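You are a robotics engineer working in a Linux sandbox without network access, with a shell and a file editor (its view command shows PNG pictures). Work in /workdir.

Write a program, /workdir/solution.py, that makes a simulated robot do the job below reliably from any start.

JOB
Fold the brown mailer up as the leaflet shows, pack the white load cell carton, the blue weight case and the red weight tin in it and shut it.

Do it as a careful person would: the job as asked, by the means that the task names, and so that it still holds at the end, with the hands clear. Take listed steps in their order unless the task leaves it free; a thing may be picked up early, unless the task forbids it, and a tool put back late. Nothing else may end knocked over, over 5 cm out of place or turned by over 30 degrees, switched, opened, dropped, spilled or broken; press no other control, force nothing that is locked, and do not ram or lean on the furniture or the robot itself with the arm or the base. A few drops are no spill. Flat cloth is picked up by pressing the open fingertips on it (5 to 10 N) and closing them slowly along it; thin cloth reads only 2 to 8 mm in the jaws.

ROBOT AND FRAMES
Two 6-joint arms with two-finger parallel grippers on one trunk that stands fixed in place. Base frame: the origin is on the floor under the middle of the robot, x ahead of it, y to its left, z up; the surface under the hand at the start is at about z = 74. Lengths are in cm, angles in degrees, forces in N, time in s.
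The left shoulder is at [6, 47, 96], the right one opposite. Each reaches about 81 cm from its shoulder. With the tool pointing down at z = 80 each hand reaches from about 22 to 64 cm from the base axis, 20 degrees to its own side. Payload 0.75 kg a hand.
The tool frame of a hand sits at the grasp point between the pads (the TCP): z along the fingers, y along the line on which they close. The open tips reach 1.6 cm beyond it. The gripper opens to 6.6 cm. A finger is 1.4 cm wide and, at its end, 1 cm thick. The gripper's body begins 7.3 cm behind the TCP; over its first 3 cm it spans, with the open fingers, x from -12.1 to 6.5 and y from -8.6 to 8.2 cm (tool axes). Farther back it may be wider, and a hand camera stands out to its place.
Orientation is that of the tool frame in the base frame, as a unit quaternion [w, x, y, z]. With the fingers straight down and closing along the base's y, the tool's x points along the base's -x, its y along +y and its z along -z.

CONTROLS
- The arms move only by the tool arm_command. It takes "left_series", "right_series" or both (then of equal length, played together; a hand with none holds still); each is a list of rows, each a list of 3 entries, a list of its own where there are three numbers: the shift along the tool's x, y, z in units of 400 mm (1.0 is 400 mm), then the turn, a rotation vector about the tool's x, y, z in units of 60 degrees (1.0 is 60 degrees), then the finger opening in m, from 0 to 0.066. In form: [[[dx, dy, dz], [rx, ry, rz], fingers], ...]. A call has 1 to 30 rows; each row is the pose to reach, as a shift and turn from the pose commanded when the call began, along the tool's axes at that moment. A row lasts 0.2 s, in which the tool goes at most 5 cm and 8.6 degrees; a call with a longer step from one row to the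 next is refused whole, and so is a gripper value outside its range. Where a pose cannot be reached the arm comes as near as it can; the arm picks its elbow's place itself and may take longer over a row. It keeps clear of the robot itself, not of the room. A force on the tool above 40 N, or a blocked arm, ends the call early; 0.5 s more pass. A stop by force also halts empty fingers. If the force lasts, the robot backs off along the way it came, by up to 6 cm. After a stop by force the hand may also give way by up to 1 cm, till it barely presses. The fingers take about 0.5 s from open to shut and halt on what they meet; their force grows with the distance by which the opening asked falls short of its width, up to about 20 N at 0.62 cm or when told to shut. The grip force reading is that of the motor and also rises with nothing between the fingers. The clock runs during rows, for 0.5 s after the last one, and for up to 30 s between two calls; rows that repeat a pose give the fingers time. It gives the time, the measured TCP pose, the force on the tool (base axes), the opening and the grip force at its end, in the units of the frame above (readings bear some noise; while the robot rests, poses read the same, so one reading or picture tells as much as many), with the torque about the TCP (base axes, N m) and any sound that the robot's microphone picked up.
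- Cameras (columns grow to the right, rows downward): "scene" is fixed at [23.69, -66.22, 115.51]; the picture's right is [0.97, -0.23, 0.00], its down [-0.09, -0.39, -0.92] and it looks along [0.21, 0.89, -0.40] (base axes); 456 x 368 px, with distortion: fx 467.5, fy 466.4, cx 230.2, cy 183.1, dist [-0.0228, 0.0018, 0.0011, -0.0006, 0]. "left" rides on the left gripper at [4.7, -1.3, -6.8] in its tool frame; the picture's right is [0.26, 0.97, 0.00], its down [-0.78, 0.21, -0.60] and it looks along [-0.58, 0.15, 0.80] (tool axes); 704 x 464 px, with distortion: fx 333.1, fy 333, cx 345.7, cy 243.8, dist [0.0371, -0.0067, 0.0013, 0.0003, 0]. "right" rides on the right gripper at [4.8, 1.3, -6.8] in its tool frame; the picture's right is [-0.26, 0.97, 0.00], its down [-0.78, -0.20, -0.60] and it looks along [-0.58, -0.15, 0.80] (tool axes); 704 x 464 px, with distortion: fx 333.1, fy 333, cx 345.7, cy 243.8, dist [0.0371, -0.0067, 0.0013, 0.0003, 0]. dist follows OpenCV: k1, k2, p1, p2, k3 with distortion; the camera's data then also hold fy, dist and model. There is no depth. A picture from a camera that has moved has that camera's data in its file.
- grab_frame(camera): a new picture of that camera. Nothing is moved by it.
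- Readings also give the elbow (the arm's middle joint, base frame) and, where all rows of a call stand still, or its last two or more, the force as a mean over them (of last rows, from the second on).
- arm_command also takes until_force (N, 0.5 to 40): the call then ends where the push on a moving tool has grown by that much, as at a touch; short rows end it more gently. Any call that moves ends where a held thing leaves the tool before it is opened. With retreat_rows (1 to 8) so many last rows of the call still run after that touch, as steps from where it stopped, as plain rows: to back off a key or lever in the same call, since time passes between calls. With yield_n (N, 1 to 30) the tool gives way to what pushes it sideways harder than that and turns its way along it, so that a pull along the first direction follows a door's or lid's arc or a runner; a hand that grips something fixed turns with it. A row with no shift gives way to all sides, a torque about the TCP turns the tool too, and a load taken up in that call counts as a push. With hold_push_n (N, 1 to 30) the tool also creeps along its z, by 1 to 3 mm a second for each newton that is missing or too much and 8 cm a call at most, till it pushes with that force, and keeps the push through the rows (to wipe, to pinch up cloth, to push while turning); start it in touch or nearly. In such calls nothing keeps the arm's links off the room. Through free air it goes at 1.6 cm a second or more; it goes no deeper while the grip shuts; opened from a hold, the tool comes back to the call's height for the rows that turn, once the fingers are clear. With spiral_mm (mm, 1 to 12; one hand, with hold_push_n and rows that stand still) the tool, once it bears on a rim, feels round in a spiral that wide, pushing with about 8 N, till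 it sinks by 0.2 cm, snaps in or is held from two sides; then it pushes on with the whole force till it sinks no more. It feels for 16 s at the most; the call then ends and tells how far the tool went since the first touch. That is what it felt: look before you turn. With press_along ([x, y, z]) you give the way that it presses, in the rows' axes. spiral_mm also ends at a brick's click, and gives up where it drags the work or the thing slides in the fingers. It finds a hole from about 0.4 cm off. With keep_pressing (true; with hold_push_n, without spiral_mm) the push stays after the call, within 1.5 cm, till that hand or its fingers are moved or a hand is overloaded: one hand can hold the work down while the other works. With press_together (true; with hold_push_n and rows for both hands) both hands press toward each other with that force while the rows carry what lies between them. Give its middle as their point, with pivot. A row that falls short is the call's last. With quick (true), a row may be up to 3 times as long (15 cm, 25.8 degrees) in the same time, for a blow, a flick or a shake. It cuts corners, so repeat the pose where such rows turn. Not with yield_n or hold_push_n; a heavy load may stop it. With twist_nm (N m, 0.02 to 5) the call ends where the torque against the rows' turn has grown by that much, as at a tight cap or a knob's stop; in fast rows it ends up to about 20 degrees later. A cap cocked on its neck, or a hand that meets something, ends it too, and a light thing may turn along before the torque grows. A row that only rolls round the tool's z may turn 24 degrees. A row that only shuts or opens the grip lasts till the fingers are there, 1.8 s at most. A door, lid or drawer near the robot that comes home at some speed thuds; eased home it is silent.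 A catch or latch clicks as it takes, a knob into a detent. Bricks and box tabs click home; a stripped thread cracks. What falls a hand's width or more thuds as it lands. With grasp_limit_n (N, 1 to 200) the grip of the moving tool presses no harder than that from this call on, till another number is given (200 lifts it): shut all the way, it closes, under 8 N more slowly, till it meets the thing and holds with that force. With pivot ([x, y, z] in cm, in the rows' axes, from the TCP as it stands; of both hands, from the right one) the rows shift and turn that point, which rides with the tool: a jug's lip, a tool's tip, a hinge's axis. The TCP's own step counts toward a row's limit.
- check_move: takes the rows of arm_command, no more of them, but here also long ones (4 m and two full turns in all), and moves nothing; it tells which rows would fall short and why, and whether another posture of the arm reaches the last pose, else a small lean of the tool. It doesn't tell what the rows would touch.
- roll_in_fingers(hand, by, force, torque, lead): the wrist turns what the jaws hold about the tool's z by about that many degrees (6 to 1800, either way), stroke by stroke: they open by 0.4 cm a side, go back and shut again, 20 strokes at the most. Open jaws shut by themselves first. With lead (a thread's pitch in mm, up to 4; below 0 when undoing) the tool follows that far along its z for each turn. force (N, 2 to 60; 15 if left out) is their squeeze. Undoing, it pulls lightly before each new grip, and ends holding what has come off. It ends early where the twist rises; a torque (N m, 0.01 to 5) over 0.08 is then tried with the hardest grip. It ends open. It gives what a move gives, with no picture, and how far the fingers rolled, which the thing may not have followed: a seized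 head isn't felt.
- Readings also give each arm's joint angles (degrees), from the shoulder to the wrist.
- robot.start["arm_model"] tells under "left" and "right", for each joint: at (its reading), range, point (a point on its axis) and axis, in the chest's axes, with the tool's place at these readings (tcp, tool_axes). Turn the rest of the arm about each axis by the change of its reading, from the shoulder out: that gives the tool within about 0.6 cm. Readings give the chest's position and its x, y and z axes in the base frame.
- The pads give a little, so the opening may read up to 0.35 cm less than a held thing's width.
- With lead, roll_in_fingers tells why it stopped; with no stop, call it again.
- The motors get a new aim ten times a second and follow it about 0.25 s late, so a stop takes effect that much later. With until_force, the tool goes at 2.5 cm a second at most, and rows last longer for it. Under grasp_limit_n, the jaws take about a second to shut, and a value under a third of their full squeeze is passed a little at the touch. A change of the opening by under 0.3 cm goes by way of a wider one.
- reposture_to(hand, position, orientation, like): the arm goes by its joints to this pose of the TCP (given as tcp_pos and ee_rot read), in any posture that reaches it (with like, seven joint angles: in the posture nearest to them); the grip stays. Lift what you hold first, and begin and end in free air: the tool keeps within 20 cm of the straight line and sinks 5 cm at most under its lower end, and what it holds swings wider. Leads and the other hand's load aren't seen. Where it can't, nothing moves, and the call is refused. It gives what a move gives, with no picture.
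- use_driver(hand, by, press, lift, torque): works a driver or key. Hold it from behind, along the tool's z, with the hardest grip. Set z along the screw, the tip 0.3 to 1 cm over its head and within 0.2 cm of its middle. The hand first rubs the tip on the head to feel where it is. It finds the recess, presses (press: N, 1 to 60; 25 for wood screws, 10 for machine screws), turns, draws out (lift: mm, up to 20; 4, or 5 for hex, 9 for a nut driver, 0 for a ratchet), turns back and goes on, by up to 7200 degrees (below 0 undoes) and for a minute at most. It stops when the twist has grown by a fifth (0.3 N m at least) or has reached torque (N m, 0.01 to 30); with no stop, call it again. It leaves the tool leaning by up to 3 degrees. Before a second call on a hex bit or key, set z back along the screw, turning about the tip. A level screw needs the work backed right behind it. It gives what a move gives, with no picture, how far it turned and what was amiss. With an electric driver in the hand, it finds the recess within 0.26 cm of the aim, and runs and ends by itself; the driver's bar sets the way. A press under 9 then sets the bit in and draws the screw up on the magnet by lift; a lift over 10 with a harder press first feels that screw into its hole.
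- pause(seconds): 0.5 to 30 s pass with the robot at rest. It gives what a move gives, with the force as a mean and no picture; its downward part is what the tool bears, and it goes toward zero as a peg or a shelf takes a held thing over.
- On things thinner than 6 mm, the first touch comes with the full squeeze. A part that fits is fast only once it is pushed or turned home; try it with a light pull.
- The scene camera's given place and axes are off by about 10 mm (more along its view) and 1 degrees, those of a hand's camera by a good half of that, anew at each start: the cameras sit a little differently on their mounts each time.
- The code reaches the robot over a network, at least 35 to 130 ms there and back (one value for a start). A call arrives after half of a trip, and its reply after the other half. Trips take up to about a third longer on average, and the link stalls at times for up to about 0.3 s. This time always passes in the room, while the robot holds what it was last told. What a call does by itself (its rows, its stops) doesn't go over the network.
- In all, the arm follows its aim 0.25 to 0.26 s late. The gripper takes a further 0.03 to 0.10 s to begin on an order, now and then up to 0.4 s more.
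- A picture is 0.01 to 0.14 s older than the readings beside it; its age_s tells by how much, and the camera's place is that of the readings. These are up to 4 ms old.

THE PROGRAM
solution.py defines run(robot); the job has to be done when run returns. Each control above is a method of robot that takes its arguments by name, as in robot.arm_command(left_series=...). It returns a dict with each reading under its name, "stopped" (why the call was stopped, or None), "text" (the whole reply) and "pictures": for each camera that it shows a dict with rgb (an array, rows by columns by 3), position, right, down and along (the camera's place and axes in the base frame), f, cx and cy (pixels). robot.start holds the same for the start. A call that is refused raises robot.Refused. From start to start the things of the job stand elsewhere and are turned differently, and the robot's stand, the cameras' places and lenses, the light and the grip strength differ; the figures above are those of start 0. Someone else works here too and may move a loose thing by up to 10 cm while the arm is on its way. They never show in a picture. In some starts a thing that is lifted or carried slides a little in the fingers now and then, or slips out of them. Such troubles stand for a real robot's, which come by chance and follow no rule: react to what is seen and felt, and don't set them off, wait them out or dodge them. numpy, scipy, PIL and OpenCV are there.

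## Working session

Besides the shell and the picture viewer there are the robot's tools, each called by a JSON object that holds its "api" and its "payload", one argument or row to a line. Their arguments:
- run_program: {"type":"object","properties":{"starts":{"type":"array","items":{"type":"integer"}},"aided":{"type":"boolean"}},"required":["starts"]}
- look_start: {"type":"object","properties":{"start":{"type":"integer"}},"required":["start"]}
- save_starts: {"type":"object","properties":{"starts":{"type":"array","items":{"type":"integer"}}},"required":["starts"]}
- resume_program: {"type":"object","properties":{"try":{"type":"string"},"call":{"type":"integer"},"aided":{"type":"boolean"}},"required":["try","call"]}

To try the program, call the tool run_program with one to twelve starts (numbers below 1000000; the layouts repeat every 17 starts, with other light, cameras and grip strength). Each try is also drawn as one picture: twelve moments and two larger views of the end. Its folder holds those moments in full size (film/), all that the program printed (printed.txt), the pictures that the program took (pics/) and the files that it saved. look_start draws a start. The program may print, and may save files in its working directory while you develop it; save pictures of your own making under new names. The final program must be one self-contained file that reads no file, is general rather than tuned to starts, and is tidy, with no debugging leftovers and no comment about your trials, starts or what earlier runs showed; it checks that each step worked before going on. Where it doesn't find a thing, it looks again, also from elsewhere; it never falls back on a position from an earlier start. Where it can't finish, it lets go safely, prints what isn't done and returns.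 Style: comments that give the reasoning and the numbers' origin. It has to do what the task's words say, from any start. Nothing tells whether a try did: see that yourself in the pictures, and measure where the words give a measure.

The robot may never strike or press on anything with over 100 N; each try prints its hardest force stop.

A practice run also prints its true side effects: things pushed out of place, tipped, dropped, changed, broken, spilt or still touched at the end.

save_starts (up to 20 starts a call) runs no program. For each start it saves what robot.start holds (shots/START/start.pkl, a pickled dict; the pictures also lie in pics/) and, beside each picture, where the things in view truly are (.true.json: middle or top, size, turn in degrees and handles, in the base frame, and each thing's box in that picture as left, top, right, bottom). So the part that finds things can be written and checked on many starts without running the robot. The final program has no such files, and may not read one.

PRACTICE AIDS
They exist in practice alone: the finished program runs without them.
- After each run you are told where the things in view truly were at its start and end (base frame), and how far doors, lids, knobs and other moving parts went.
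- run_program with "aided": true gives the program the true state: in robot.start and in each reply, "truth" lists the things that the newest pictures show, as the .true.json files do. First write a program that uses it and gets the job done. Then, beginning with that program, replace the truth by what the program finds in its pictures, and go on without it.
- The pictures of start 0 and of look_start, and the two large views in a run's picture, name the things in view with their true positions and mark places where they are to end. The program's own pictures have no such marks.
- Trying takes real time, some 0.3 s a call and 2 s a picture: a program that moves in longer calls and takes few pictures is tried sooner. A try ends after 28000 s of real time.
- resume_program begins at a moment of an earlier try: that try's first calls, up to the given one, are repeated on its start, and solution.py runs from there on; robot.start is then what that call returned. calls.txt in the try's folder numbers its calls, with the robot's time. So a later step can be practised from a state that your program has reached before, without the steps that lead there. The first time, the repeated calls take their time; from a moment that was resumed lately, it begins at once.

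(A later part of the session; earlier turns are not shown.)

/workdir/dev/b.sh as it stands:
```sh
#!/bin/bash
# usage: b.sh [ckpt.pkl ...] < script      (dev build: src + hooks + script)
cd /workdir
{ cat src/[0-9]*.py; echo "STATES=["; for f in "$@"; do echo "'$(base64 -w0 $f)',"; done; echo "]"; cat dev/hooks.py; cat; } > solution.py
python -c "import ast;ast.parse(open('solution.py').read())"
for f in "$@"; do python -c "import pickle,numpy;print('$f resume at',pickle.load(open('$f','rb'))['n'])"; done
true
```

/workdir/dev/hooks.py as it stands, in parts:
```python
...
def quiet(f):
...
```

{"api": "resume_program", "payload": {
  "try": "086_start165",
  "call": 350,
  "aided": true
}}

```text
start 165: the program ran to its end; ended at 1048 s after 130 calls; force stops 0; side effects: none; picture: runs/089_start165/film.png
truly, at the start (base frame, cm): brown mailer middle [35.0, 32.6, 74.1], turned -122.0 degrees; white load cell carton middle [47.3, -9.5, 74.8], turned 36.0 degrees; brown mailer inside top [35.4, 32.4, 74.3], turned -122.0 degrees; blue weight case middle [28.9, -9.1, 74.8], turned 147.0 degrees; red weight tin middle [37.0, 0.9, 74.8], turned -141.0 degrees; blue spacer middle [36.5, -19.0, 74.6], turned -86.0 degrees; brown mailer right lid wing middle [44.2, 15.2, 74.1], turned to 0.0 degrees (shut 90.0, open 0.0); brown mailer left outer wall middle [41.3, 42.5, 74.1], turned to -0.0 degrees (shut 90.0, open 0.0); brown mailer left wall top middle [43.0, 45.3, 74.1], turned to 0.0 degrees (shut 90.0, open 0.0); brown mailer right back ear middle [36.3, 18.8, 74.1], turned to 0.0 degrees (shut 90.0, open 0.0); thumb nut middle [44.0, -19.0, 74.7], turned 0.0 degrees; brown mailer left inner wall middle [44.7, 48.0, 74.1],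 turned to 0.0 degrees (shut 90.0, open 0.0); brown mailer left front ear middle [33.8, 46.4, 74.1], turned to -0.0 degrees (shut 90.0, open 0.0); brown mailer right inner wall middle [25.4, 17.2, 74.1], turned to 0.0 degrees (shut 90.0, open 0.0); brown mailer left back ear middle [48.0, 37.4, 74.1], turned to 0.0 degrees (shut 90.0, open 0.0); brown mailer right wall top middle [27.1, 19.9, 74.1], turned to 0.0 degrees (shut 90.0, open 0.0)
truly, at the end (base frame, cm): brown mailer middle [41.5, 6.7, 74.1], turned -88.0 degrees; white load cell carton middle [56.1, -23.1, 74.8], turned 90.0 degrees; brown mailer inside top [41.9, 6.7, 74.3], turned -88.0 degrees; blue weight case middle [57.3, 41.8, 74.8], turned -120.0 degrees; red weight tin middle [53.3, 52.0, 74.8], turned -93.0 degrees; brown mailer left wall top middle [41.2, 15.2, 80.0], turned to 83.2 degrees (shut 90.0, open 0.0); brown mailer left lid wing middle [50.8, 16.8, 83.8], turned to 11.6 degrees (shut 90.0, open 0.0); brown mailer lid middle [51.3, 7.0, 83.5], turned to -50.7 degrees (shut 90.0, open 0.0); brown mailer left inner wall middle [41.2, 14.9, 77.2], turned to 96.0 degrees (shut 90.0, open 0.0); brown mailer left outer wall middle [41.2, 15.6, 77.1], turned to 89.5 degrees (shut 90.0, open 0.0); brown mailer left front ear middle [37.9, 15.1, 77.0], turned to 89.5 degrees (shut 90.0, open 0.0); brown mailer tuck flap middle [57.5, 7.2, 88.6], turned to 0.0 degrees (shut 90.0, open 0.0); brown mailer front wall middle [35.7, 6.5, 77.0], turned to 87.0 degrees (shut 90.0, open 0.0); brown mailer back wall middle [47.1, 6.9, 77.1], turned to 90.4 degrees (shut 90.0, open 0.0); brown mailer right wall top middle [41.7, -1.8, 80.0], turned to 85.0 degrees (shut 90.0, open 0.0); brown mailer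 right lid wing middle [51.7, -2.8, 83.5], turned to 0.2 degrees (shut 90.0, open 0.0)
truly, parts that move: brown mailer right lid wing turns from 90 (shut) to 0 (open) degrees: 0 at the start, 0 to 0.2 on the way, 0.2 at the end; brown mailer left outer wall turns from 90 (shut) to 0 (open) degrees: -0 at the start, -0 to 90.4 on the way, 89.5 at the end; brown mailer left wall top turns from 90 (shut) to 0 (open) degrees: 0 at the start, 0 to 98.8 on the way, 83.2 at the end; brown mailer right back ear turns from 90 (shut) to 0 (open) degrees: 0 at the start, 0 to 90 on the way, 89.5 at the end; brown mailer left inner wall turns from 90 (shut) to 0 (open) degrees: 0 at the start, 0 to 110.2 on the way, 96 at the end; brown mailer left front ear turns from 90 (shut) to 0 (open) degrees: -0 at the start, -0 to 92.2 on the way, 89.5 at the end; brown mailer right inner wall turns from 90 (shut) to 0 (open) degrees: 0 at the start, 0 to 109.8 on the way, 94.2 at the end; brown mailer left back ear turns from 90 (shut) to 0 (open) degrees: 0 at the start, 0 to 90 on the way, 89.5 at the end
6
CKPT sides 480 t 1048 pics 14 cpu 22
real 177 pic time 17
```

{"api": "resume_program", "payload": {
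  "try": "086_start154",
  "call": 48
}}

```text
start 154: the program ran to its end; ended at 244 s after 60 calls; force stops 0; side effects: none; picture: runs/090_start154/film.png
truly, at the start (base frame, cm): brown mailer middle [32.2, 25.6, 74.1], turned -75.0 degrees; white load cell carton middle [30.0, -4.3, 74.8], turned -142.0 degrees; brown mailer inside top [32.6, 25.7, 74.3], turned -75.0 degrees; blue weight case middle [40.8, -5.8, 74.8], turned 138.0 degrees; red weight tin middle [45.9, 5.7, 74.8], turned 113.0 degrees; brown mailer right inner wall middle [36.8, 8.0, 74.1], turned to 0.0 degrees (shut 90.0, open 0.0); brown mailer right front ear middle [26.9, 12.8, 74.1], turned to -0.0 degrees (shut 90.0, open 0.0); brown mailer right wall top middle [36.0, 11.1, 74.1], turned to 0.0 degrees (shut 90.0, open 0.0); blue spacer middle [36.5, -19.0, 74.6], turned -86.0 degrees; brown mailer right outer wall middle [35.2, 14.2, 74.1], turned to -0.0 degrees (shut 90.0, open 0.0); brown mailer back wall middle [40.4, 27.8, 74.1], turned to -0.0 degrees (shut 90.0, open 0.0); bar load cell middle [29.0, -23.5, 76.5], turned -90.0 degrees; brown mailer left back ear middle [37.5, 38.4, 74.1], turned to 0.0 degrees (shut 90.0, open 0.0); brown mailer lid middle [48.5, 29.9, 74.1], turned to -0.0 degrees (shut 90.0, open 0.0); brown mailer left lid wing middle [46.1, 39.5, 74.1], turned to 0.0 degrees (shut 90.0, open 0.0); thumb nut middle [44.0, -19.0, 74.7], turned 0.0 degrees
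truly, at the end (base frame, cm): brown mailer middle [32.2, 25.6, 74.1], turned -75.0 degrees; white load cell carton middle [37.7, 49.2, 74.8], turned -60.0 degrees; blue weight case middle [55.7, 45.0, 74.8], turned -180.0 degrees; red weight tin middle [46.8, 49.7, 74.8], turned 172.0 degrees; brown mailer left lid wing middle [46.1, 39.5, 74.1], turned to 0.0 degrees (shut 90.0, open 0.0); brown mailer left back ear middle [37.5, 38.4, 74.1], turned to 0.0 degrees (shut 90.0, open 0.0); brown mailer left inner wall middle [27.5, 43.1, 74.1], turned to 0.0 degrees (shut 90.0, open 0.0); brown mailer lid middle [48.5, 29.9, 74.1], turned to -0.0 degrees (shut 90.0, open 0.0); brown mailer left outer wall middle [29.1, 36.9, 74.1], turned to -0.0 degrees (shut 90.0, open 0.0); brown mailer tuck flap middle [56.3, 32.0, 74.1], turned to -0.0 degrees (shut 90.0, open 0.0); brown mailer back wall middle [40.4, 27.8, 74.1], turned to -0.0 degrees (shut 90.0, open 0.0); balance base middle [36.5, -47.0, 76.8], turned -90.0 degrees; brown mailer right lid wing middle [51.2, 20.5, 74.1], turned to 0.0 degrees (shut 90.0, open 0.0); blue spacer middle [36.5, -27.5, 74.6], turned -95.0 degrees; pan pad middle [51.5, -41.5, 74.9], turned -90.0 degrees; brown mailer right back ear middle [43.1, 17.1, 74.1], turned to 0.0 degrees (shut 90.0, open 0.0)
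truly, parts that move: brown mailer right inner wall turns from 90 (shut) to 0 (open) degrees: 0 at the start, 0 to 0 on the way, 0 at the end; brown mailer right front ear turns from 90 (shut) to 0 (open) degrees: -0 at the start, -0 to -0 on the way, -0 at the end; brown mailer right wall top turns from 90 (shut) to 0 (open) degrees: 0 at the start, 0 to 0 on the way, 0 at the end; brown mailer right outer wall turns from 90 (shut) to 0 (open) degrees: -0 at the start, -0 to -0 on the way, -0 at the end; brown mailer back wall turns from 90 (shut) to 0 (open) degrees: -0 at the start, -0 to -0 on the way, -0 at the end; brown mailer left back ear turns from 90 (shut) to 0 (open) degrees: 0 at the start, 0 to 0 on the way, 0 at the end; brown mailer lid turns from 90 (shut) to 0 (open) degrees: -0 at the start, -0 to -0 on the way, -0 at the end; brown mailer left lid wing turns from 90 (shut) to 0 (open) degrees: 0 at the start, 0 to 0 on the way, 0 at the end
KPT make_room 108 t 244 pics 14 cpu 26
real 103 pic time 17
```

```bash
cd /workdir; cut -c1-120 runs/090_start154/log.txt; sed 's/  */ /g' runs/089_start165/log.txt | grep -E "front=" | awk '{t=$1" "$2" "$3; match($0,/front=[0-9]+ back[=~][0-9]+/); s=substr($0,RSTART,RLENGTH); if(s!=p) printf "%s %s; ", t, s; p=s}' | cut -c1-1200; echo; grep -E "look|!!|touch" runs/089_start165/log.txt | cut -c1-110; grep -E "raise_s? +l|stroke +l" runs/089_start165/log.txt | head -0
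```

```text
   carry white left lean 0 skew 0 w 3.4 [30.2 -4.5 38.1] -> [38. 49.] 120
   found  [26.5 -8.2 38.5] blue [ 40.9  -6.1 137.3] r
While trying to move the white load cell carton aside: the white load cell carton has moved.
   found  [26.5 -8.2 37.9] blue [ 40.9  -6.1 137.3] r
   carry white left lean 12 skew 0 w 3.4 [26.5 -8.2 37.9] -> [38. 49.] 120
   found  [ 38.   48.7 120.3] blue [ 40.9  -6.1 137.3
   carry blue left lean 18 skew 0 w 4.4 [ 40.9  -6.1 137.3] -> [56.  44.5] 180
   found  [56.  44.5  0. ] red [46.2  5.5 31.1]
   carry red left lean 0 skew 0 w 4.4 [46.2  5.5 31.1] -> [47. 49.] 90
   found  [47.1 49.2 55.4]
CKPT make_room 108 t 244 pics 14 cpu 26
real 103 pic time 17
838 releas l front=85 back=84; 874 square r front=85 back=91; 882 square r front=92 back=91; 884 square r front=87 back=91; 945 stroke r front=87 back=90; 

   touch l rise -0.25 e [-0.3  0.3 -0. ] Fz 26
   847 #359 look r [0.92] [0.1 0.1 0.2] [42.   5.6  0.6] [-0.2 -0.   0.6] 
   855 #364 look r [0.92] [0.1 0.1 0.2] [40.8  7.   0.7] [-0.3  0.  -0.3] 
   touch l rise -0.23 e [-0.1  0.2 -0. ] Fz 22
   866 #372 look r [0.9] [0.1 0.1 0.2] [40.9  7.   0.9] [-0.2 -0.  -0.1] 
   touch r rise -0.08 e [-0.2 -0.3  0. ] Fz 13
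   !! 421 ['heard: click, click']
   960 #426 look r [0.78] [0.1 0.1 0.2] [41.   6.9  1.2] [-0.3  0.1  0.2] Router 90/90 Rtop 68/84 Rinner 97/95
   972 #432 look l [0.82] [0.1 0.1 0.2] [41.1  6.5  1.6] [-0.2 -0.2  0.6] 
   touch l rise -0.21 e [-0.1  0.   0. ] Fz 12
   !! 475 ['heard: click, click']
  1048 #480 look l [0.74] [0.1 0.1 0.2] [41.1  6.8  1.7] [-0.4  0.1 -0.3] Louter 90/90 Ltop 83/83 Linner 97/96
```

```bash
cd /workdir; for b in 070 071 074 086; do for d in runs/${b}_*; do f=$d/log.txt; [ -f $f ] || f=$d/printed.txt; grep -hE "^While|slipped|Stopped|GIVEUP" $f | sed -E 's/While trying to //; s/stopped in row [0-9]+ //; s/the force on the tool passed its limit.*/FORCE/' | cut -c1-70 | sort | uniq -c | awk -v d=$(basename $d) '{$1=$1; print d, $0}'; done; done
```

```text
070_start113 1 Stopped: could not move the white load cell carton aside. Not done: cl
070_start113 5 move the white load cell carton aside: the white load cell carton has
070_start117 2 move the white load cell carton aside: the white load cell carton has
070_start118 1 move the red weight tin aside: the red weight tin has moved.
071_start121 1 The blue weight case slipped out of the fingers; looking for it.
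071_start122 1 lock the right wall: (right hand): FORCE
071_start125 1 move the white load cell carton aside: the white load cell carton has
071_start131 1 pack the red weight tin: there is no way to move the red weight tin as
074_start141 1 The red weight tin slipped out of the fingers; looking for it.
074_start141 1 move the blue weight case aside: the blue weight case has moved.
074_start142 1 find the flat blank: (left hand): the arm was blocked; the commanded p
074_start145 1 move the blue weight case aside: the blue weight case has moved.
074_start148 1 Stopped: could not lock the right wall. Not done: lock the side walls,
074_start148 1 lock the right wall: the right flap has slipped off the finger.
074_start148 2 lock the right wall: the right hand cannot reach that far.
074_start148 1 lock the right wall: the right wall does not roll in.
086_start154 1 GIVEUP could not move the white load cell carton aside
086_start154 6 move the white load cell carton aside: the white load cell carton is n
086_start156 1 pack the white load cell carton: the white load cell carton has moved.
086_start165 1 GIVEUP could not lock the right wall
086_start165 4 lock the right wall: (left hand): FORCE
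086_start165 1 lock the right wall: the right wall does not roll in.
```

```bash
cd /workdir; cp -r src /tmp/src_ctx16_b; cat src/[0-9]*.py > /tmp/solution_ctx16_b.py; dev/b.sh <<'E'
run=quiet(whole)
E
```

```text
(no output)
```

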